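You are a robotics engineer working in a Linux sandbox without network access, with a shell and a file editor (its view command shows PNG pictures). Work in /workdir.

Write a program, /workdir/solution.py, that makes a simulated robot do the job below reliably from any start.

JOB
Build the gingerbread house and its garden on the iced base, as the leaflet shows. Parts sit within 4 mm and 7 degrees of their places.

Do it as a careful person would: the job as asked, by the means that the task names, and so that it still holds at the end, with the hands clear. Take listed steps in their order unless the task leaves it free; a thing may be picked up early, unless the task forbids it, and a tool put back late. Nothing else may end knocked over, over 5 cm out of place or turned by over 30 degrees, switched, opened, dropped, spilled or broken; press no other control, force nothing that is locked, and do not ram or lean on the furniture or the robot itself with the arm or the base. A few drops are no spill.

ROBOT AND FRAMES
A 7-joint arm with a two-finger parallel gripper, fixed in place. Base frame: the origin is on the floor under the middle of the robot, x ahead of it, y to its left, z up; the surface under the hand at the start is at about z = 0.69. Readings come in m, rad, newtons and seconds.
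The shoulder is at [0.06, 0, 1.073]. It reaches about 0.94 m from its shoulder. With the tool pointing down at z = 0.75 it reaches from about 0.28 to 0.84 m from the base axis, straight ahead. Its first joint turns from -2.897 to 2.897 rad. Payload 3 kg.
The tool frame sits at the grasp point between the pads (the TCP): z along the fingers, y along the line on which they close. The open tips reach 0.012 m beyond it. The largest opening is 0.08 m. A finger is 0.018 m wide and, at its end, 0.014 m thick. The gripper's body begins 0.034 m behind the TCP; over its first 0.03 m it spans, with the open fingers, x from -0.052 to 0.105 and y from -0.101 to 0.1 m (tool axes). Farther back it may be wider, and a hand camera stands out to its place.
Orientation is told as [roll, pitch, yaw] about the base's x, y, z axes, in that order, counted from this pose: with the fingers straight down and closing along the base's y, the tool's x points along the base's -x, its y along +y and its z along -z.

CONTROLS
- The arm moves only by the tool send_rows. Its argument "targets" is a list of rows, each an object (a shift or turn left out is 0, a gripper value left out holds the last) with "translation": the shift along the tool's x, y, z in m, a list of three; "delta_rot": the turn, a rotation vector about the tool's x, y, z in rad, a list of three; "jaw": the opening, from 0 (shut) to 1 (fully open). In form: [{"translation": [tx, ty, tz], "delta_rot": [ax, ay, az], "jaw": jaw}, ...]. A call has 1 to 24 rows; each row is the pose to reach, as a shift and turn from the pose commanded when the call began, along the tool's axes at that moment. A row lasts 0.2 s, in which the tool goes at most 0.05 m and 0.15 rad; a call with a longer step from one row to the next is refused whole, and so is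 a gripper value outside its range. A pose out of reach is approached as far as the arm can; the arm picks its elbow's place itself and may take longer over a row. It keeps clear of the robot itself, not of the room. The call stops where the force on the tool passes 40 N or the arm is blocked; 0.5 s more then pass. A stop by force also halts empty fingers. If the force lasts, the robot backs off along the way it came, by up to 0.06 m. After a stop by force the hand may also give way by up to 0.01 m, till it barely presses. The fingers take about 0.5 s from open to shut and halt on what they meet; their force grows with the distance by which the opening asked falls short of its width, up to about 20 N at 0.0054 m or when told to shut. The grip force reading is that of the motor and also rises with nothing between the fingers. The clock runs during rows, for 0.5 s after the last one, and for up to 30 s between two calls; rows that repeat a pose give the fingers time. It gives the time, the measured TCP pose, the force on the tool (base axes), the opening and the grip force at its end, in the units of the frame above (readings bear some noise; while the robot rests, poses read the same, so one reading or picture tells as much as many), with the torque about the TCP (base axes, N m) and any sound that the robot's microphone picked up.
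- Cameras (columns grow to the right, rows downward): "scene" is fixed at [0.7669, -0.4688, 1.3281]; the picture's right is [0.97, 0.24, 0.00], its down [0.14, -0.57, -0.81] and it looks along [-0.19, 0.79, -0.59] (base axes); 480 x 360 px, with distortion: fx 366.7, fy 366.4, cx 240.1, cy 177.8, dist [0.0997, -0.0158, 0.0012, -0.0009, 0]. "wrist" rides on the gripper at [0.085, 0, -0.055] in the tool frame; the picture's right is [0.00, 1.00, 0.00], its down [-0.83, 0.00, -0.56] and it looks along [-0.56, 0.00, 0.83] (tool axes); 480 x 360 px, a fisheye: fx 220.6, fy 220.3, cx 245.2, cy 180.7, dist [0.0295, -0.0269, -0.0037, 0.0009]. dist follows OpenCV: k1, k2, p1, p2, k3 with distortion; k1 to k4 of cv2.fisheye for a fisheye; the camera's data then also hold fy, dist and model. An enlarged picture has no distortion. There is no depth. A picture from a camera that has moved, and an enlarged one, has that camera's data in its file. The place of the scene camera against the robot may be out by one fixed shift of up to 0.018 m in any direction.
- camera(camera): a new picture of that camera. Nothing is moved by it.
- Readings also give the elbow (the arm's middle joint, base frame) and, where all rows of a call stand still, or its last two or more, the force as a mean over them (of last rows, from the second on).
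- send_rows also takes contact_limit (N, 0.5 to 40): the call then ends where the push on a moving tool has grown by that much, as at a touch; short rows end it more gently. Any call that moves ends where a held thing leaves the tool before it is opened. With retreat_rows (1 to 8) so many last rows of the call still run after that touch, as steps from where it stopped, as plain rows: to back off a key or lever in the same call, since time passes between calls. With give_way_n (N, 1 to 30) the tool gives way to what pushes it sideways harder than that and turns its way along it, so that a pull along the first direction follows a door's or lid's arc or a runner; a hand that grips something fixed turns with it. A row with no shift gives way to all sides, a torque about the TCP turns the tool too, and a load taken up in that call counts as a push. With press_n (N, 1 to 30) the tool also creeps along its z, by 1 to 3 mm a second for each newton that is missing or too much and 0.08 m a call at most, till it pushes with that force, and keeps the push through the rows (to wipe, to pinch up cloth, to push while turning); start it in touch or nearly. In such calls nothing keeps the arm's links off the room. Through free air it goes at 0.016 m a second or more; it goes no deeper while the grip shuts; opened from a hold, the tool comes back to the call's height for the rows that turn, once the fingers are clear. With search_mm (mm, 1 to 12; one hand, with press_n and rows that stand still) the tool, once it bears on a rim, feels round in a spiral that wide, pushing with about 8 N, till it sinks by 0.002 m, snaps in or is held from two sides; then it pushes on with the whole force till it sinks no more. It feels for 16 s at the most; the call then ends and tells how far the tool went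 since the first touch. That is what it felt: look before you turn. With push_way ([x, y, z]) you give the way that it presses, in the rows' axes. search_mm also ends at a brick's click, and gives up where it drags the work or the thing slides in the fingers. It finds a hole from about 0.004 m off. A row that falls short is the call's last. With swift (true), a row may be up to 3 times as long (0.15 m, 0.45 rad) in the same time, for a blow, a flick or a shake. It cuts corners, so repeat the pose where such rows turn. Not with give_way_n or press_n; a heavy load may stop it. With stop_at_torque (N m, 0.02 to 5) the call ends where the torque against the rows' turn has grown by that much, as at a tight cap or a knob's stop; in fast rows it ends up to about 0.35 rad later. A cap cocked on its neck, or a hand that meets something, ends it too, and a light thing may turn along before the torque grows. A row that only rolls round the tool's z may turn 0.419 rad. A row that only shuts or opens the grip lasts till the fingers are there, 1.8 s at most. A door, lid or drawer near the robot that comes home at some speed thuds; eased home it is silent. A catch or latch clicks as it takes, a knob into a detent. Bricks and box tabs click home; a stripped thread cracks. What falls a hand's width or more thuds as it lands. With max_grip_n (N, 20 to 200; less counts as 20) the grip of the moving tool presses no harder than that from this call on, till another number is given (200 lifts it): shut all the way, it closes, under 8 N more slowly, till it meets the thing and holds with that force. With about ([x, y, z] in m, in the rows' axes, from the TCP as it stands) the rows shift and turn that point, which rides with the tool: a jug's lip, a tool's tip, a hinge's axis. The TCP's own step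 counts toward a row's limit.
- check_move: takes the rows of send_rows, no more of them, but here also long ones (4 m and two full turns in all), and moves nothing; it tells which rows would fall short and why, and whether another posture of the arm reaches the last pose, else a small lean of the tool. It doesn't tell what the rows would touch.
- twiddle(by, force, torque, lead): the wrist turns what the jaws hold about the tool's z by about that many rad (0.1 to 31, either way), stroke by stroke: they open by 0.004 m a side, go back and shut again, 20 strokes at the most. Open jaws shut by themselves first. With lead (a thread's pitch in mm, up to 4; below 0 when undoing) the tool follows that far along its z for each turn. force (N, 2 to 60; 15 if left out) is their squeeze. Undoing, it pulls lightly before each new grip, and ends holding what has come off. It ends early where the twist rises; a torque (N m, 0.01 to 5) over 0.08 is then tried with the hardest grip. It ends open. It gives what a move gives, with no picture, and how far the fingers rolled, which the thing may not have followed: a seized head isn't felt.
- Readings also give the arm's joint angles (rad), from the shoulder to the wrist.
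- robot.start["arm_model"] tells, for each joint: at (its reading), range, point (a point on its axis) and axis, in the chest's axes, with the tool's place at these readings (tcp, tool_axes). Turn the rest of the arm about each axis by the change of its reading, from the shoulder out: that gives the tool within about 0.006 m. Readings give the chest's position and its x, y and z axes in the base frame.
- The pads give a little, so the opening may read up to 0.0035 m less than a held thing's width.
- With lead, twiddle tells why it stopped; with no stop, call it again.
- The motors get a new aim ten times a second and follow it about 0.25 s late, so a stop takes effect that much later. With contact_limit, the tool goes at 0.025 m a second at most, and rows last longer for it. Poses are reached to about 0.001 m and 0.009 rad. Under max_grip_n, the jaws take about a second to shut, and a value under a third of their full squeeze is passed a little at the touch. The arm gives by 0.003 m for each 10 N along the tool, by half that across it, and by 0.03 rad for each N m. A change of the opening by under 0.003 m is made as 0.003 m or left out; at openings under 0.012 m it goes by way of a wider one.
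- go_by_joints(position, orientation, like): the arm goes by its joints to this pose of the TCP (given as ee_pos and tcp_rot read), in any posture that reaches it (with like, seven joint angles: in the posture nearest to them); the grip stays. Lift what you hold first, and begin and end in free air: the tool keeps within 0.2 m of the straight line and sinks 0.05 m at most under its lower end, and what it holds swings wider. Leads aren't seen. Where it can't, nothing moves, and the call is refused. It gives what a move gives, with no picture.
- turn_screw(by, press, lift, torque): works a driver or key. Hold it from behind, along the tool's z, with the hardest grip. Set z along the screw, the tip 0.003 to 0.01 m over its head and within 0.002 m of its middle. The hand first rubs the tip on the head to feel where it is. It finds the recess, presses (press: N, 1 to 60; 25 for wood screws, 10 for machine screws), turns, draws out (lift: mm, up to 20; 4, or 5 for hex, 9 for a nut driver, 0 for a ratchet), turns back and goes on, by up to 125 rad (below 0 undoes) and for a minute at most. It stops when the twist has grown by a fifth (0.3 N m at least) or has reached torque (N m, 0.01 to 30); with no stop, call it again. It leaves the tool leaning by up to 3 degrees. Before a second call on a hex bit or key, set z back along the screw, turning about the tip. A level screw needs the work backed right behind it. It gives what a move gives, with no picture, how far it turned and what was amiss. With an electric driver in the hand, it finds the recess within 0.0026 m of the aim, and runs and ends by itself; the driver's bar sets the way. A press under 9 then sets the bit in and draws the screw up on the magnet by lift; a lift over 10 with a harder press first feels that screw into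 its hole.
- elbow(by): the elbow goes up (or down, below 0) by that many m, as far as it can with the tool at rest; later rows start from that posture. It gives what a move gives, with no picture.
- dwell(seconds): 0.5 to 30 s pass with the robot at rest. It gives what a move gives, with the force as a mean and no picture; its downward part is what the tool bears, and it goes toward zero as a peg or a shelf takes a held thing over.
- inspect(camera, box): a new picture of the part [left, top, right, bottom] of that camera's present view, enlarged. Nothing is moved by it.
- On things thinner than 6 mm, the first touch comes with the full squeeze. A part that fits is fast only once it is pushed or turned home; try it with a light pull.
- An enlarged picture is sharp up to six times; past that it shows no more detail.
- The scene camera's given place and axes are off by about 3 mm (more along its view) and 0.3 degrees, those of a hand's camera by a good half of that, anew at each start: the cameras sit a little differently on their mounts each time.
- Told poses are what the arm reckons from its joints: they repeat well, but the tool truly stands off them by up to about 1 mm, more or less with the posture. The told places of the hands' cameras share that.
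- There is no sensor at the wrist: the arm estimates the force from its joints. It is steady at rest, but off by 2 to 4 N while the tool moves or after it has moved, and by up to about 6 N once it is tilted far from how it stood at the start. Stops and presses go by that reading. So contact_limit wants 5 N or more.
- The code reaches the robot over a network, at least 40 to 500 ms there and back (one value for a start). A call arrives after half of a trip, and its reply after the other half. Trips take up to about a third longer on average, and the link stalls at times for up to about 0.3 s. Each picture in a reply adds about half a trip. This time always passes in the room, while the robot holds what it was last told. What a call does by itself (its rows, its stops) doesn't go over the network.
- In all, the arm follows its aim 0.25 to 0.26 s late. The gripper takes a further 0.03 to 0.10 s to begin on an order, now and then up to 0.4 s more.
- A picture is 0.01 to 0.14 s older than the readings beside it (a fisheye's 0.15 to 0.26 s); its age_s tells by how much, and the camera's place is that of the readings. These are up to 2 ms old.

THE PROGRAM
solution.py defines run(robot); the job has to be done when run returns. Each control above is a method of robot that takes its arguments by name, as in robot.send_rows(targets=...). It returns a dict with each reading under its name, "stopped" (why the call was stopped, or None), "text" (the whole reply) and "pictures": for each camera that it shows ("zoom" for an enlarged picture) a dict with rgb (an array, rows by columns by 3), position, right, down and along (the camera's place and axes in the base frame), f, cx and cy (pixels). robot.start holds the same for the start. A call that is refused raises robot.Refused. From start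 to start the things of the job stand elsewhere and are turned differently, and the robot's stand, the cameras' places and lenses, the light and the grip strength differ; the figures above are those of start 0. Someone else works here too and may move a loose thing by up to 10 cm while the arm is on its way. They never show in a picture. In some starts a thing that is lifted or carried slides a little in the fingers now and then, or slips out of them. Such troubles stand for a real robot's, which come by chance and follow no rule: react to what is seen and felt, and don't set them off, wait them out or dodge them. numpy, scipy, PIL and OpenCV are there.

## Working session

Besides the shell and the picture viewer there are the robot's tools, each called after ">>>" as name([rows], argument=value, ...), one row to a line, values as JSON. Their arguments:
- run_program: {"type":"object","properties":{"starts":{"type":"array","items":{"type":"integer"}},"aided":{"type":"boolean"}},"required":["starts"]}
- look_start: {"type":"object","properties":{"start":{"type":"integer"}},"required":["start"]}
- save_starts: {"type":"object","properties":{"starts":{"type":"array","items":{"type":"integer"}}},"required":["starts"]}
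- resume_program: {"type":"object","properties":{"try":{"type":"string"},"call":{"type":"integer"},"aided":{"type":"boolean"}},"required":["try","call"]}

Start 0 reads:
time_s: 0.0
ee_pos: [0.2504, 0.3077, 1.0187]
tcp_rot: [0.0, -0.002, 0.002]
force: [0.0, 0.0, 0.0]
ft_torque: [0.0, 0.0, 0.0]
width: 0.08
grasp_force: 0.1
joint angles: [1.005, -0.515, 0.012, 2.724, 0.005, 0.929, 1.011]
elbow: [0.0141, -0.0698, 1.389]
chest position: [-0.0001, 0.0, 1.0731]
chest axes: [[1.0, 0.0002, 0.0], [-0.0002, 1.0, 0.0], [0.0, 0.0, 1.0]]
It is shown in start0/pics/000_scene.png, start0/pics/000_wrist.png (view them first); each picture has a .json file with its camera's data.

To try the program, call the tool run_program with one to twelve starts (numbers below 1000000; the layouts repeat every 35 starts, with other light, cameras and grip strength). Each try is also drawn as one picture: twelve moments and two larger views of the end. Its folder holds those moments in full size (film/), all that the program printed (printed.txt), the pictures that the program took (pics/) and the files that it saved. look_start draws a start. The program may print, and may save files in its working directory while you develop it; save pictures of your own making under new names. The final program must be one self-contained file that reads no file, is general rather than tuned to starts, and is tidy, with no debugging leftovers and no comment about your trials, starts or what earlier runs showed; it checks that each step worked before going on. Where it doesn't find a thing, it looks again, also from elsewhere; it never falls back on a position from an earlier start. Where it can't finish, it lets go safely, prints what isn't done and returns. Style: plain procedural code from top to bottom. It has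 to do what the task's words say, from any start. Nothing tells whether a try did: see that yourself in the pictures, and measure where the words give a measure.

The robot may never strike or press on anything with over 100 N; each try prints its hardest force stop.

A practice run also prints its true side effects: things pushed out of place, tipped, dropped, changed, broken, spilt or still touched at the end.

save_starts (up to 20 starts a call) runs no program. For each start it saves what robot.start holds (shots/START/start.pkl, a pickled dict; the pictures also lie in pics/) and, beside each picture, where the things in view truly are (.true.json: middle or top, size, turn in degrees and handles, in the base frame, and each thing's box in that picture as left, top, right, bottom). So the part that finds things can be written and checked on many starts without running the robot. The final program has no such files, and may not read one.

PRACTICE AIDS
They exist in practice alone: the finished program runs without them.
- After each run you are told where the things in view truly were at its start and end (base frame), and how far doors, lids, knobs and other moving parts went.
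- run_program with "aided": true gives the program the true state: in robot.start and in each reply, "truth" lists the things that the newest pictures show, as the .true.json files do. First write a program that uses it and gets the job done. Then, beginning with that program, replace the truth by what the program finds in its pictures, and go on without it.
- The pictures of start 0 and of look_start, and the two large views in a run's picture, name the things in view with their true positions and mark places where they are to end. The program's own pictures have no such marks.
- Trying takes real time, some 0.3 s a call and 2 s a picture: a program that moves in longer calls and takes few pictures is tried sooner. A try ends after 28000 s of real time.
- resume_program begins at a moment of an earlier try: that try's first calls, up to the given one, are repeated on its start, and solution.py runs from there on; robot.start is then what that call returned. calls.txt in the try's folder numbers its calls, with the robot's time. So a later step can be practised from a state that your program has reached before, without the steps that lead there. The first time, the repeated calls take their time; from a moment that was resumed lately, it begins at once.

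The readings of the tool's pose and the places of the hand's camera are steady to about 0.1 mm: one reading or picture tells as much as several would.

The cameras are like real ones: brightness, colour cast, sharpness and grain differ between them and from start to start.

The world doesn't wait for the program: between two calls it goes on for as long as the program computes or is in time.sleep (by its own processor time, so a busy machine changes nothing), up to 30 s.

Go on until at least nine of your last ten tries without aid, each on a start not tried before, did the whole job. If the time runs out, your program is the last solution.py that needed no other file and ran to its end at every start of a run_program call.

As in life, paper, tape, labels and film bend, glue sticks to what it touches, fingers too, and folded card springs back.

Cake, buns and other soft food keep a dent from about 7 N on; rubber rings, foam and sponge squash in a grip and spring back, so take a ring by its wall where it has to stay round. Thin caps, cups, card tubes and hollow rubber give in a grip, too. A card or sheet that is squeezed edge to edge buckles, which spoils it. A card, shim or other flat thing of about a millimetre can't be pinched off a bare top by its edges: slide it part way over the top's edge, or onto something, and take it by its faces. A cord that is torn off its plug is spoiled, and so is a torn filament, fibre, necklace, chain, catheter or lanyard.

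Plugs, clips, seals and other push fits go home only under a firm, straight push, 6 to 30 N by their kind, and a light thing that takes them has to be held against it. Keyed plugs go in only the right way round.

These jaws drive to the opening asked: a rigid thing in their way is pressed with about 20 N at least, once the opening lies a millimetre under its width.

```bash
cd /workdir; ls -laR . | head -50; cat start0/pics/*.json; nproc; free -g; python3 -V
```

```text
.:
total 16
drwxr-xr-x  4 agent agent 4096 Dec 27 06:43 .
drwxr-xr-x 22 root  root  4096 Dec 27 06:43 ..
drwxr-xr-x  2 agent agent 4096 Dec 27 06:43 pics
drwxr-xr-x  3 agent agent 4096 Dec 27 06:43 start0

./pics:
total 8
drwxr-xr-x 2 agent agent 4096 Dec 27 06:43 .
drwxr-xr-x 4 agent agent 4096 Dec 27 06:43 ..

./start0:
total 12
drwxr-xr-x 3 agent agent 4096 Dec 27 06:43 .
drwxr-xr-x 4 agent agent 4096 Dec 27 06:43 ..
drwxr-xr-x 2 agent agent 4096 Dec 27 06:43 pics

./start0/pics:
total 604
drwxr-xr-x 2 agent agent   4096 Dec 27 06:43 .
drwxr-xr-x 3 agent agent   4096 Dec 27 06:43 ..
-rw-r--r-- 1 agent agent    277 Jan  1  1970 000_scene.json
-rw-r--r-- 1 agent agent 325852 Jan  1  1970 000_scene.png
-rw-r--r-- 1 agent agent    272 Jan  1  1970 000_wrist.json
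-rw-r--r-- 1 agent agent 270907 Jan  1  1970 000_wrist.png
{"position": [0.7669, -0.4688, 1.3281], "right": [0.9717, 0.2363, 0.0], "down": [0.1384, -0.5692, -0.8104], "along": [-0.1915, 0.7875, -0.5858], "f": 366.7, "cx": 240.1, "cy": 177.8, "fy": 366.4, "dist": [0.0997, -0.0158, 0.0012, -0.0009, 0], "model": "radial", "age_s": 0.077}{"position": [0.1652, 0.3076, 1.0734], "right": [-0.0017, 1.0, 0.0005], "down": [0.8262, 0.0011, 0.5633], "along": [0.5633, 0.0015, -0.8262], "f": 220.6, "cx": 245.2, "cy": 180.7, "fy": 220.3, "dist": [0.0295, -0.0269, -0.0037, 0.0009], "model": "fisheye", "age_s": 0.256}2
               total        used        free      shared  buff/cache   available
Mem:               3           0           3           0           0           3
Swap:              0           0           0
Python 3.13.15
```

View /workdir/start0/pics/000_scene.png

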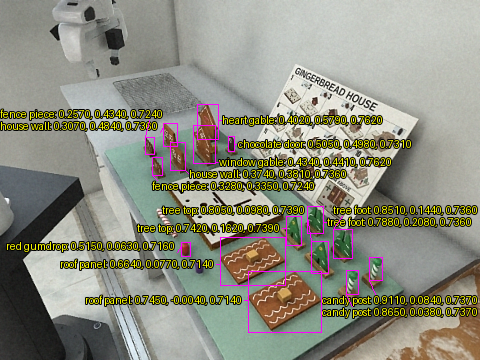

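View /workdir/start0/pics/000_wrist.png

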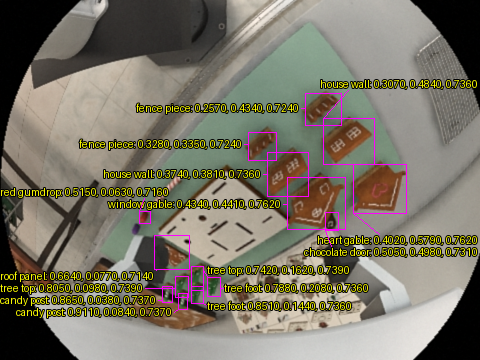

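>>> save_starts(starts=[0,1,2,3,4,5,6,7,8,9,10,11,12,13,14,15,16,17,18,19])

```text
shots/0: start.pkl, pics/000_scene.true.json, pics/000_wrist.true.json
shots/1: start.pkl, pics/000_scene.true.json, pics/000_wrist.true.json
shots/2: start.pkl, pics/000_scene.true.json, pics/000_wrist.true.json
shots/3: start.pkl, pics/000_scene.true.json, pics/000_wrist.true.json
shots/4: start.pkl, pics/000_scene.true.json, pics/000_wrist.true.json
shots/5: start.pkl, pics/000_scene.true.json, pics/000_wrist.true.json
shots/6: start.pkl, pics/000_scene.true.json, pics/000_wrist.true.json
shots/7: start.pkl, pics/000_scene.true.json, pics/000_wrist.true.json
shots/8: start.pkl, pics/000_scene.true.json, pics/000_wrist.true.json
shots/9: start.pkl, pics/000_scene.true.json, pics/000_wrist.true.json
shots/10: start.pkl, pics/000_scene.true.json, pics/000_wrist.true.json
shots/11: start.pkl, pics/000_scene.true.json, pics/000_wrist.true.json
shots/12: start.pkl, pics/000_scene.true.json, pics/000_wrist.true.json
shots/13: start.pkl, pics/000_scene.true.json, pics/000_wrist.true.json
shots/14: start.pkl, pics/000_scene.true.json, pics/000_wrist.true.json
shots/15: start.pkl, pics/000_scene.true.json, pics/000_wrist.true.json
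shots/16: start.pkl, pics/000_scene.true.json, pics/000_wrist.true.json
shots/17: start.pkl, pics/000_scene.true.json, pics/000_wrist.true.json
shots/18: start.pkl, pics/000_scene.true.json, pics/000_wrist.true.json
shots/19: start.pkl, pics/000_scene.true.json, pics/000_wrist.true.json
```

>>> look_start(start=1)

```text
time_s: 0.0
ee_pos: [0.2048, -0.3223, 1.0324]
tcp_rot: [0.0, 0.0, -0.002]
force: [0.0, 0.0, 0.0]
ft_torque: [0.0, 0.0, 0.0]
width: 0.0799
grasp_force: 0.1
joint angles: [-1.131, -0.567, -0.016, 2.726, -0.01, 0.981, -1.138]
elbow: [0.0161, 0.09, 1.384]
chest position: [0.0001, 0.0, 1.0728]
chest axes: [[1.0, -0.0004, 0.0], [0.0004, 1.0, 0.0], [0.0, 0.0, 1.0]]
pictures: runs/002_start1/pics/000_scene.png, runs/002_start1/pics/000_wrist.png
```

```bash
cd /workdir; cat shots/0/pics/000_scene.true.json; echo; cat shots/0/pics/000_wrist.true.json | head -c 1500; python3 -c "
import pickle
d=pickle.load(open('shots/0/start.pkl','rb'))
for k,v in d.items():
    if k=='pictures':
        for c,p in v.items(): print(c,{a:(b.shape if hasattr(b,'shape') and b.ndim>1 else b) for a,b in p.items()})
    else: print(k,v)
"; pip list 2>/dev/null
```

```text
{"time_s": 0.0, "things": [{"name": "heart gable", "centre": [0.402, 0.579, 0.762], "size": [0.136, 0.008, 0.119], "yaw": -45.0, "tilt": 0, "foot_top_z": [0.702, 0.821], "box": [197, 104, 218, 139]}, {"name": "window gable", "centre": [0.434, 0.441, 0.762], "size": [0.136, 0.008, 0.119], "yaw": -45.0, "tilt": 0, "foot_top_z": [0.702, 0.821], "box": [193, 125, 215, 163]}, {"name": "house wall", "centre": [0.307, 0.484, 0.736], "size": [0.08, 0.008, 0.068], "yaw": -45.0, "tilt": 0, "foot_top_z": [0.702, 0.77], "box": [163, 123, 177, 146]}, {"name": "fence piece", "centre": [0.257, 0.434, 0.724], "size": [0.06, 0.006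, 0.043], "yaw": -45.0, "tilt": 0, "foot_top_z": [0.702, 0.745], "box": [145, 137, 154, 154]}, {"name": "tree foot", "centre": [0.788, 0.208, 0.736], "size": [0.052, 0.006, 0.067], "yaw": -45.0, "tilt": 0, "foot_top_z": [0.702, 0.769], "box": [307, 206, 323, 233]}, {"name": "house wall", "centre": [0.374, 0.381, 0.736], "size": [0.08, 0.008, 0.068], "yaw": -45.0, "tilt": 0, "foot_top_z": [0.702, 0.77], "box": [170, 142, 185, 170]}, {"name": "fence piece", "centre": [0.328, 0.335, 0.724], "size": [0.06, 0.006, 0.043], "yaw": -45.0, "tilt": 0, "foot_top_z": [0.702, 0.745], "box": [152, 157, 162, 175]}, {"name": "tree foot", "centre": [0.851, 0.144, 0.736], "size": [0.052, 0.006, 0.067], "yaw": -45.0, "tilt": 0, "foot_top_z": [0.702, 0.769], "box": [333, 229, 352, 258]}, {"name": "chocolate door", "centre": [0.505, 0.498, 0.731], "size": [0.028, 0.006, 0.058], "yaw": -45.0, "tilt": 0, "foot_top_z": [0.702, 0.76], "box": [228, 136, 234, 151]}, {"name": "tree top", "centre": [0.742, 0.162, 0.739], "size": [0.052, 0.006, 0.074], "yaw": -45.0, "tilt": 0, "foot_top_z": [0.702, 0.776], "box": [286, 216, 301, 245]}, {"name": "candy post", "centre": [0.911, 0.084, 0.737], "size": [0.016, 0.016, 0.07], "yaw": -45.0, "tilt": 0, "foot_top_z": [0.702, 0.772], "box": [369, 257, 382, 280]}, {"name": "roof panel", "centre": [0.664, 0.077, 0.714], "size": [0.08, 0.118, 0.024], "yaw": -45.0, "tilt": 0, "foot_top_z": [0.702, 0.726], "box": [220, 237, 285, 285]}, {"name": "tree top", "centre": [0.805, 0.098, 0.739], "size": [0.052, 0.006, 0.074], "yaw": -45.0, "tilt": 0, "foot_top_z": [0.702, 0.776], "box": [311, 241, 328, 273]}, {"name": "candy post", "centre": [0.865, 0.038, 0.737], "size": [0.016, 0.016, 0.07], "yaw": -45.0, "tilt": 0, "foot_top_z": [0.702, 0.772], "box": [346, 270, 358, 294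]}, {"name": "roof panel", "centre": [0.745, -0.004, 0.714], "size": [0.08, 0.118, 0.024], "yaw": -45.0, "tilt": 0, "foot_top_z": [0.702, 0.726], "box": [248, 271, 321, 332]}, {"name": "red gumdrop", "centre": [0.515, 0.063, 0.716], "size": [0.018, 0.018, 0.029], "yaw": -45.0, "tilt": 0, "foot_top_z": [0.702, 0.731], "box": [181, 242, 190, 256]}]}
{"time_s": 0.0, "things": [{"name": "heart gable", "centre": [0.402, 0.579, 0.762], "size": [0.136, 0.008, 0.119], "yaw": -45.0, "tilt": 0, "foot_top_z": [0.702, 0.821], "box": [353, 164, 406, 213]}, {"name": "window gable", "centre": [0.434, 0.441, 0.762], "size": [0.136, 0.008, 0.119], "yaw": -45.0, "tilt": 0, "foot_top_z": [0.702, 0.821], "box": [287, 177, 345, 229]}, {"name": "house wall", "centre": [0.307, 0.484, 0.736], "size": [0.08, 0.008, 0.068], "yaw": -45.0, "tilt": 0, "foot_top_z": [0.702, 0.77], "box": [323, 118, 374, 164]}, {"name": "fence piece", "centre": [0.257, 0.434, 0.724], "size": [0.06, 0.006, 0.043], "yaw": -45.0, "tilt": 0, "foot_top_z": [0.702, 0.745], "box": [305, 93, 341, 125]}, {"name": "tree foot", "centre": [0.788, 0.208, 0.736], "size": [0.052, 0.006, 0.067], "yaw": -45.0, "tilt": 0, "foot_top_z": [0.702, 0.769], "box": [207, 277, 220, 296]}, {"name": "house wall", "centre": [0.374, 0.381, 0.736], "size": [0.08, 0.008, 0.068], "yaw": -45.0, "tilt": 0, "foot_top_z": [0.702, 0.77], "box": [267, 152, 308, 196]}, {"name": "fence piece", "centre": [0.328, 0.335, 0.724], "size": [0.06, 0.006, 0.043], "yaw": -45.0, "tilt": 0, "foot_top_z": [0.702, 0.745], "box": [248, 132, 276, 160]}, {"name": "tree foot", "centre": [0.851, 0.144, 0.736], "size": [0.052, 0.006, 0.067], "yaw": -45.0, "tilt": 0, "foot_top_z": [0.702, 0.769], "box": [191, 286, 203, 303]}, {"name": "chocolate door", "centre": [0.505, 0.498,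 0.731], "size": [0.028, 0.006, 0.058], "yaw": -45stopped None
text time_s: 0.0
ee_pos: [0.2504, 0.3077, 1.0187]
tcp_rot: [0.0, -0.002, 0.002]
force: [0.0, 0.0, 0.0]
ft_torque: [0.0, 0.0, 0.0]
width: 0.08
grasp_force: 0.1
joint angles: [1.005, -0.515, 0.012, 2.724, 0.005, 0.929, 1.011]
elbow: [0.0141, -0.0698, 1.389]
chest position: [-0.0001, 0.0, 1.0731]
chest axes: [[1.0, 0.0002, 0.0], [-0.0002, 1.0, 0.0], [0.0, 0.0, 1.0]]
time_s 0.0
ee_pos [0.2504, 0.3077, 1.0187]
tcp_rot [0.0, -0.002, 0.002]
force [0.0, 0.0, 0.0]
ft_torque [0.0, 0.0, 0.0]
width 0.08
grasp_force 0.1
joint angles [1.005, -0.515, 0.012, 2.724, 0.005, 0.929, 1.011]
elbow [0.0141, -0.0698, 1.389]
chest position [-0.0001, 0.0, 1.0731]
chest axes [[1.0, 0.0002, 0.0], [-0.0002, 1.0, 0.0], [0.0, 0.0, 1.0]]
scene {'position': array([ 0.7669, -0.4688,  1.3281]), 'right': array([0.9717, 0.2363, 0.    ]), 'down': array([ 0.1384, -0.5692, -0.8104]), 'along': array([-0.1915,  0.7875, -0.5858]), 'f': 366.7, 'cx': 240.1, 'cy': 177.8, 'fy': 366.4, 'dist': array([ 0.0997, -0.0158,  0.0012, -0.0009,  0.    ]), 'model': 'radial', 'age_s': 0.077, 'rgb': (360, 480, 3)}
wrist {'position': array([0.1652, 0.3076, 1.0734]), 'right': array([-1.7e-03,  1.0e+00,  5.0e-04]), 'down': array([0.8262, 0.0011, 0.5633]), 'along': array([ 0.5633,  0.0015, -0.8262]), 'f': 220.6, 'cx': 245.2, 'cy': 180.7, 'fy': 220.3, 'dist': array([ 0.0295, -0.0269, -0.0037,  0.0009]), 'model': 'fisheye', 'age_s': 0.256, 'rgb': (360, 480, 3)}
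arm_model {'at': [1.00479, -0.51452, 0.01292, 2.72533, 0.00559, 0.92939, 1.01124], 'range': [[-2.86234, 2.86234], [-1.72788, 1.72788], [-2.86234, 2.86234], [0.10472, 3.03687], [-2.86234, 2.86234], [-0.57596, 3.12414], [-3.64774, 2.07694]], 'point': [[0.06, 0.0, 0.0], [0.06, 0.0, 0.0], [-0.0234, -0.1312, 0.2751], [0.0142, -0.0701, 0.3157], [0.2033, 0.2331, 0.1525], [0.2033, 0.2331, 0.1525], [0.2502, 0.3077, 0.0456]], 'axis': [[0.0, 0.0, 1.0], [-0.8441, 0.5362, 0.0], [-0.2639, -0.4153, 0.8706], [-0.85, 0.5268, -0.0063], [0.4257, 0.6798, -0.5972], [-0.8483, 0.5296, -0.0019], [0.0023, 0.0002, -1.0]], 'slides': [False, False, False, False, False, False, False], 'tcp': [0.2504, 0.3078, -0.0544], 'tool_axes': [[-1.0, -0.0014, -0.0023], [-0.0014, 1.0, 0.0002], [0.0023, 0.0002, -1.0]]}
```

View /workdir/runs/002_start1/pics/000_scene.png

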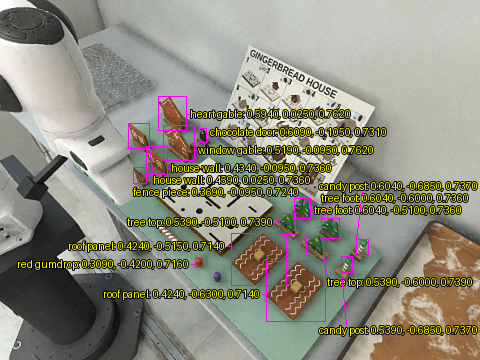

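```bash
cd /workdir; cat > solution.py <<'E'
import numpy as np
from PIL import Image
def run(robot):
    print(robot.start.keys())
    print(robot.start.get('truth'))
    for i,b in enumerate([[250,55,430,215],[270,60,350,120],[330,75,410,135],[255,100,335,160],[325,115,405,175],[300,150,380,210],[145,170,285,260],[135,95,245,180],[275,195,395,300],[210,230,330,335],[145,200,225,280]]):
        r=robot.inspect(camera='scene',box=b)
        p=r['pictures']['zoom']
        print({k:(v.shape if k=='rgb' else v) for k,v in p.items()}, r['text'])
E
python3 -c "
import pickle,numpy as np
from PIL import Image
ims=[pickle.load(open(f'shots/{i}/start.pkl','rb'))['pictures']['scene']['rgb'] for i in range(20)]
Image.fromarray(np.vstack([np.hstack(ims[i*4:i*4+4]) for i in range(3)])).save('pics/m0.png')
Image.fromarray(np.vstack([np.hstack(ims[i*4:i*4+4]) for i in range(3,5)])).save('pics/m1.png')
"
```

```text
(no output)
```

>>> run_program(starts=[0], aided=true)

```text
start 0: the program ran to its end; ended at 4 s after 11 calls; force stops 0; side effects: none; picture: runs/003_start0/film.png
truly, at the start (base frame, m): heart gable middle [0.402, 0.579, 0.762], turned -45.0 degrees; window gable middle [0.434, 0.441, 0.762], turned -45.0 degrees; house wall middle [0.307, 0.484, 0.736], turned -45.0 degrees; fence piece middle [0.257, 0.434, 0.724], turned -45.0 degrees; tree foot middle [0.788, 0.208, 0.736], turned -45.0 degrees; house wall middle [0.374, 0.381, 0.736], turned -45.0 degrees; fence piece middle [0.328, 0.335, 0.724], turned -45.0 degrees; tree foot middle [0.851, 0.144, 0.736], turned -45.0 degrees; chocolate door middle [0.505, 0.498, 0.731], turned -45.0 degrees; tree top middle [0.742, 0.162, 0.739], turned -45.0 degrees; candy post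 middle [0.911, 0.084, 0.737], turned -45.0 degrees; roof panel middle [0.664, 0.077, 0.714], turned -45.0 degrees; tree top middle [0.805, 0.098, 0.739], turned -45.0 degrees; candy post middle [0.865, 0.038, 0.737], turned -45.0 degrees; roof panel middle [0.745, -0.004, 0.714], turned -45.0 degrees; red gumdrop middle [0.515, 0.063, 0.716], turned -45.0 degrees
truly, at the end (base frame, m): heart gable middle [0.402, 0.579, 0.762], turned -45.0 degrees; window gable middle [0.434, 0.441, 0.762], turned -45.0 degrees; house wall middle [0.307, 0.484, 0.736], turned -45.0 degrees; fence piece middle [0.257, 0.434, 0.724], turned -45.0 degrees; tree foot middle [0.788, 0.208, 0.736], turned -45.0 degrees; house wall middle [0.374, 0.381, 0.736], turned -45.0 degrees; fence piece middle [0.328, 0.335, 0.724], turned -45.0 degrees; tree foot middle [0.851, 0.144, 0.736], turned -45.0 degrees; chocolate door middle [0.505, 0.498, 0.731], turned -45.0 degrees; tree top middle [0.742, 0.162, 0.739], turned -45.0 degrees; candy post middle [0.911, 0.084, 0.737], turned -45.0 degrees; roof panel middle [0.664, 0.077, 0.714], turned -45.0 degrees; tree top middle [0.805, 0.098, 0.739], turned -45.0 degrees; candy post middle [0.865, 0.038, 0.737], turned -45.0 degrees; roof panel middle [0.745, -0.004, 0.714], turned -45.0 degrees; red gumdrop middle [0.515, 0.063, 0.716], turned -45.0 degrees
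 0.122, 'rgb': (358, 480, 3)} 6.00 times; it has an f, cx and cy of its own
{'position': array([ 0.7669, -0.4688,  1.3281]), 'right': array([0.9717, 0.2363, 0.    ]), 'down': array([ 0.1384, -0.5692, -0.8104]), 'along': array([-0.1915,  0.7875, -0.5858]), 'f': 2196.0, 'cx': -87.1, 'cy': 464.3, 'age_s': 0.108, 'rgb': (358, 480, 3)} 5.99 times; it has an f, cx and cy of its own
{'position': array([ 0.7669, -0.4688,  1.3281]), 'right': array([0.9717, 0.2363, 0.    ]), 'down': array([ 0.1384, -0.5692, -0.8104]), 'along': array([-0.1915,  0.7875, -0.5858]), 'f': 2204.8, 'cx': -500.5, 'cy': 375.2, 'age_s': 0.095, 'rgb': (358, 480, 3)} 6.01 times; it has an f, cx and cy of its own
{'position': array([ 0.7669, -0.4688,  1.3281]), 'right': array([0.9717, 0.2363, 0.    ]), 'down': array([ 0.1384, -0.5692, -0.8104]), 'along': array([-0.1915,  0.7875, -0.5858]), 'f': 2193.0, 'cx': -351.6, 'cy': 166.1, 'age_s': 0.127, 'rgb': (358, 480, 3)} 5.98 times; it has an f, cx and cy of its own
{'position': array([ 0.7669, -0.4688,  1.3281]), 'right': array([0.9717, 0.2363, 0.    ]), 'down': array([ 0.1384, -0.5692, -0.8104]), 'along': array([-0.1915,  0.7875, -0.5858]), 'f': 1264.1, 'cx': 325.3, 'cy': 51.7, 'age_s': 0.114, 'rgb': (358, 480, 3)} 3.45 times; it has an f, cx and cy of its own
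{'position': array([ 0.7669, -0.4688,  1.3281]), 'right': array([0.9717, 0.2363, 0.    ]), 'down': array([ 0.1384, -0.5692, -0.8104]), 'along': array([-0.1915,  0.7875, -0.5858]), 'f': 1551.9, 'cx': 450.0, 'cy': 349.2, 'age_s': 0.1, 'rgb': (358, 480, 3)} 4.23 times; it has an f, cx and cy of its own
{'position': array([ 0.7669, -0.4688,  1.3281]), 'right': array([0.9717, 0.2363, 0.    ]), 'down': array([ 0.1384, -0.5692, -0.8104]), 'along': array([-0.1915,  0.7875, -0.5858]), 'f': 1263.8, 'cx': -82.3, 'cy': -58.1, 'age_s': 0.096, 'rgb': (358, 480, 3)} 3.45 times; it has an f, cx and cy of its own
{'position': array([ 0.7669, -0.4688,  1.3281]), 'right': array([0.9717, 0.2363, 0.    ]), 'down': array([ 0.1384, -0.5692, -0.8104]), 'along': array([-0.1915,  0.7875, -0.5858]), 'f': 1281.6, 'cx': 136.3, 'cy': -181.3, 'age_s': 0.072, 'rgb': (358, 480, 3)} 3.49 times; it has an f, cx and cy of its own
{'position': array([ 0.7669, -0.4688,  1.3281]), 'right': array([0.9717, 0.2363, 0.    ]), 'down': array([ 0.1384, -0.5692, -0.8104]), 'along': array([-0.1915,  0.7875, -0.5858]), 'f': 1655.3, 'cx': 486.7, 'cy': -99.5, 'age_s': 0.125, 'rgb': (358, 480, 3)} 4.51 times; it has an f, cx and cy of its own
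```

View /workdir/pics/m0.png

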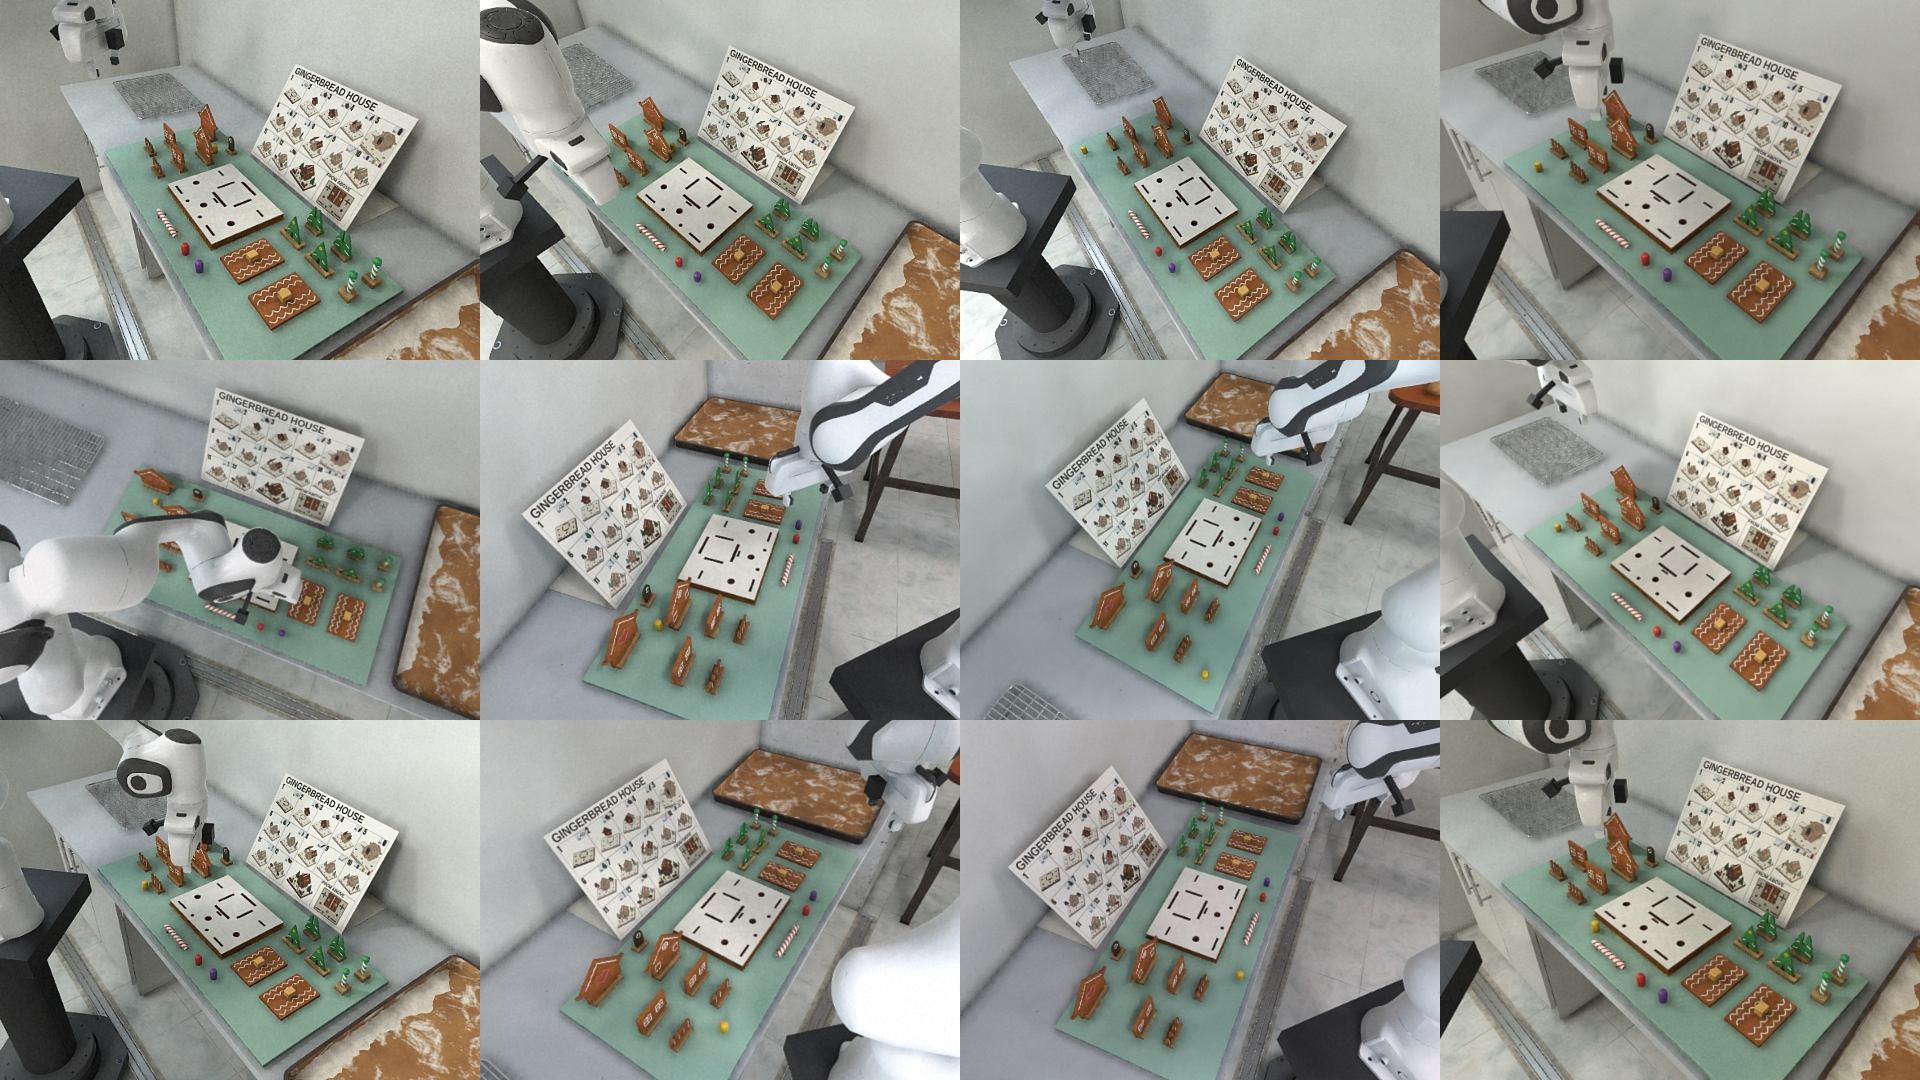

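```bash
cd /workdir; ls -R runs/003_start0; cat runs/003_start0/printed.txt | head -c 5000; cat runs/003_start0/calls.txt
```

```text
runs/003_start0:
calls.txt
film
film.png
pics
printed.txt
solution.py

runs/003_start0/film:
00_0s.png
01_0s.png
02_0s.png
03_0s.png
04_0s.png
05_0s.png
06_4s.png
07_4s.png
08_4s.png
09_4s.png
10_4s.png
11_4s.png

runs/003_start0/pics:
000_scene.json
000_scene.png
000_wrist.json
000_wrist.png
001_zoom.json
001_zoom.png
002_zoom.json
002_zoom.png
003_zoom.json
003_zoom.png
004_zoom.json
004_zoom.png
005_zoom.json
005_zoom.png
006_zoom.json
006_zoom.png
007_zoom.json
007_zoom.png
008_zoom.json
008_zoom.png
009_zoom.json
009_zoom.png
010_zoom.json
010_zoom.png
011_zoom.json
011_zoom.png
dict_keys(['stopped', 'text', 'time_s', 'ee_pos', 'tcp_rot', 'force', 'ft_torque', 'width', 'grasp_force', 'joint angles', 'elbow', 'chest position', 'chest axes', 'truth', 'pictures', 'arm_model'])
[{'name': 'heart gable', 'centre': [0.402, 0.579, 0.762], 'size': [0.136, 0.008, 0.119], 'yaw': -45.0, 'tilt': 0, 'foot_top_z': [0.702, 0.821]}, {'name': 'window gable', 'centre': [0.434, 0.441, 0.762], 'size': [0.136, 0.008, 0.119], 'yaw': -45.0, 'tilt': 0, 'foot_top_z': [0.702, 0.821]}, {'name': 'house wall', 'centre': [0.307, 0.484, 0.736], 'size': [0.08, 0.008, 0.068], 'yaw': -45.0, 'tilt': 0, 'foot_top_z': [0.702, 0.77]}, {'name': 'fence piece', 'centre': [0.257, 0.434, 0.724], 'size': [0.06, 0.006, 0.043], 'yaw': -45.0, 'tilt': 0, 'foot_top_z': [0.702, 0.745]}, {'name': 'tree foot', 'centre': [0.788, 0.208, 0.736], 'size': [0.052, 0.006, 0.067], 'yaw': -45.0, 'tilt': 0, 'foot_top_z': [0.702, 0.769]}, {'name': 'house wall', 'centre': [0.374, 0.381, 0.736], 'size': [0.08, 0.008, 0.068], 'yaw': -45.0, 'tilt': 0, 'foot_top_z': [0.702, 0.77]}, {'name': 'fence piece',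 'centre': [0.328, 0.335, 0.724], 'size': [0.06, 0.006, 0.043], 'yaw': -45.0, 'tilt': 0, 'foot_top_z': [0.702, 0.745]}, {'name': 'tree foot', 'centre': [0.851, 0.144, 0.736], 'size': [0.052, 0.006, 0.067], 'yaw': -45.0, 'tilt': 0, 'foot_top_z': [0.702, 0.769]}, {'name': 'chocolate door', 'centre': [0.505, 0.498, 0.731], 'size': [0.028, 0.006, 0.058], 'yaw': -45.0, 'tilt': 0, 'foot_top_z': [0.702, 0.76]}, {'name': 'tree top', 'centre': [0.742, 0.162, 0.739], 'size': [0.052, 0.006, 0.074], 'yaw': -45.0, 'tilt': 0, 'foot_top_z': [0.702, 0.776]}, {'name': 'candy post', 'centre': [0.911, 0.084, 0.737], 'size': [0.016, 0.016, 0.07], 'yaw': -45.0, 'tilt': 0, 'foot_top_z': [0.702, 0.772]}, {'name': 'roof panel', 'centre': [0.664, 0.077, 0.714], 'size': [0.08, 0.118, 0.024], 'yaw': -45.0, 'tilt': 0, 'foot_top_z': [0.702, 0.726]}, {'name': 'tree top', 'centre': [0.805, 0.098, 0.739], 'size': [0.052, 0.006, 0.074], 'yaw': -45.0, 'tilt': 0, 'foot_top_z': [0.702, 0.776]}, {'name': 'candy post', 'centre': [0.865, 0.038, 0.737], 'size': [0.016, 0.016, 0.07], 'yaw': -45.0, 'tilt': 0, 'foot_top_z': [0.702, 0.772]}, {'name': 'roof panel', 'centre': [0.745, -0.004, 0.714], 'size': [0.08, 0.118, 0.024], 'yaw': -45.0, 'tilt': 0, 'foot_top_z': [0.702, 0.726]}, {'name': 'red gumdrop', 'centre': [0.515, 0.063, 0.716], 'size': [0.018, 0.018, 0.029], 'yaw': -45.0, 'tilt': 0, 'foot_top_z': [0.702, 0.731]}]
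{'position': array([ 0.7669, -0.4688,  1.3281]), 'right': array([0.9717, 0.2363, 0.    ]), 'down': array([ 0.1384, -0.5692, -0.8104]), 'along': array([-0.1915,  0.7875, -0.5858]), 'f': 827.2, 'cx': 19.6, 'cy': 274.5, 'age_s': 0.073, 'rgb': (358, 480, 3)} 2.26 times; it has an f, cx and cy of its own
{'position': array([ 0.7669, -0.4688,  1.3281]), 'right': array([0.9717, 0.2363, 0.    ]), 'down': array([ 0.1384, -0.5692, -0.8104]), 'along': array([-0.1915,  0.7875, -0.5858]), 'f': 2207.8, 'cx': -176.9, 'cy': 703.2, 'age_s': 0.116, 'rgb': (358, 480, 3)} 6.02 times; it has an f, cx and cy of its own
{'position': array([ 0.7669, -0.4688,  1.3281]), 'right': array([0.9717, 0.2363, 0.    ]), 'down': array([ 0.1384, -0.5692, -0.8104]), 'along': array([-0.1915,  0.7875, -0.5858]), 'f': 2201.8, 'cx': -527.1, 'cy': 610.9, 'age_s': 0.122, 'rgb': (358, 480, 3)} 6.00 times; it has an f, cx and cy of its own
{'position': array([ 0.7669, -0.4688,  1.3281]), 'right': array([0.9717, 0.2363, 0.    ]), 'down': array([ 0.1384, -0.5692, -0.8104]), 'along': array([-0.1915,  0.7875, -0.5858]), 'f': 2196.0, 'cx': -87.1, 'cy': 464.3, 'age_s': 0.108, 'rgb': (358, 480, 3)} 5.99 times; it has an f, cx and cy of its own
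{'position': array([ 0.7669, -0.4688,  1.3281]), 'right': array([0.9717, 0.2363, 0.    ]), 'down': array([ 0.1384, -0.5692, -0.8104]), 'along': array([-0.1915,  0.7875, -0.5858]), 'f': 2204.8, 'cx': -500.5, 'cy': 375.2, 'age_s': 0.095, 'rgb': (358, 480, 3)} 6.01 times; it has an f, cx and cy of its own
{'position': array([ 0.7669, -0.4688,  1.3281]), 'right': array([0.9717, 0.2363, 0.    ]), 'down': array([ 0.1384, -0.5692, -0.8104]), 'along': array([-0.1915,  0.7875, -0.5858]), 'f': 2193.0, 'cx': -351.6, 'cy': 166.1, 'age_s': 0.127, 'rgb': (358, 480, 3)} 5.98 times; it has an f, cx and cy of its own
{'position': array([ 0.7669, -0.4688,  1.3281]), 'right': array([0.9717, 0.2363, 0.    ]), 'down': array([ 0.1384, -0.5692, -0.8104]), 'along': array([-0.1915,  0.7875, -0.5858]), 'f': 1264.1, 'cx': 325.3, 'cy': 51.7, 'age_s': 0.114, 'rgb': (358, 480, 3)} 3.45 times; it has an f, cx and cy of its own
{'position': array([ 0.7669, -0.4688,  1.3281]), 'right': array([0.9717, 0.2363, 0.    ]), 'down': array([ 0.1384, -0.5692, -0.8104]), 'along': array([-0.1915,  0.7875, -0.5858]), 'f': 1551.9, 'cx': 450.0, 'cy': 349.2, 'age_s': 0.1, 'rgb': (358, 480, 3)} 4.23 times; it has an f, cx and cy of its own
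{'position': array([ 0.7669, -0.4688,  1.3281]), 'right': array([0.9717, 0.2363, 0.    ]), 'dow1 0.1 s inspect
2 0.4 s inspect
3 0.8 s inspect
4 1.1 s inspect
5 1.4 s inspect
6 1.7 s inspect
7 2.0 s inspect
8 2.4 s inspect
9 2.7 s inspect
10 3.0 s inspect
11 3.3 s inspect
```

```bash
cd /workdir; cat > mont.py <<'E'
import sys
from PIL import Image
def mont(files,out,cols=3,scale=1.0):
    ims=[Image.open(f).convert('RGB') if isinstance(f,str) else Image.fromarray(f) for f in files]
    ims=[i.resize((int(i.width*scale),int(i.height*scale)),Image.LANCZOS) for i in ims]
    w=max(i.width for i in ims);h=max(i.height for i in ims)
    rows=(len(ims)+cols-1)//cols
    m=Image.new('RGB',(w*cols,h*rows))
    for k,i in enumerate(ims): m.paste(i,(k%cols*w,k//cols*h))
    m.save(out)
if __name__=='__main__':
    mont(sys.argv[4:],sys.argv[1],int(sys.argv[2]),float(sys.argv[3]))
E
python3 mont.py pics/a.png 3 1.3 runs/003_start0/pics/00[1-6]_zoom.png; python3 mont.py pics/b.png 3 1.3 runs/003_start0/pics/00[7-9]_zoom.png runs/003_start0/pics/01*_zoom.png
```

```text
(no output)
```

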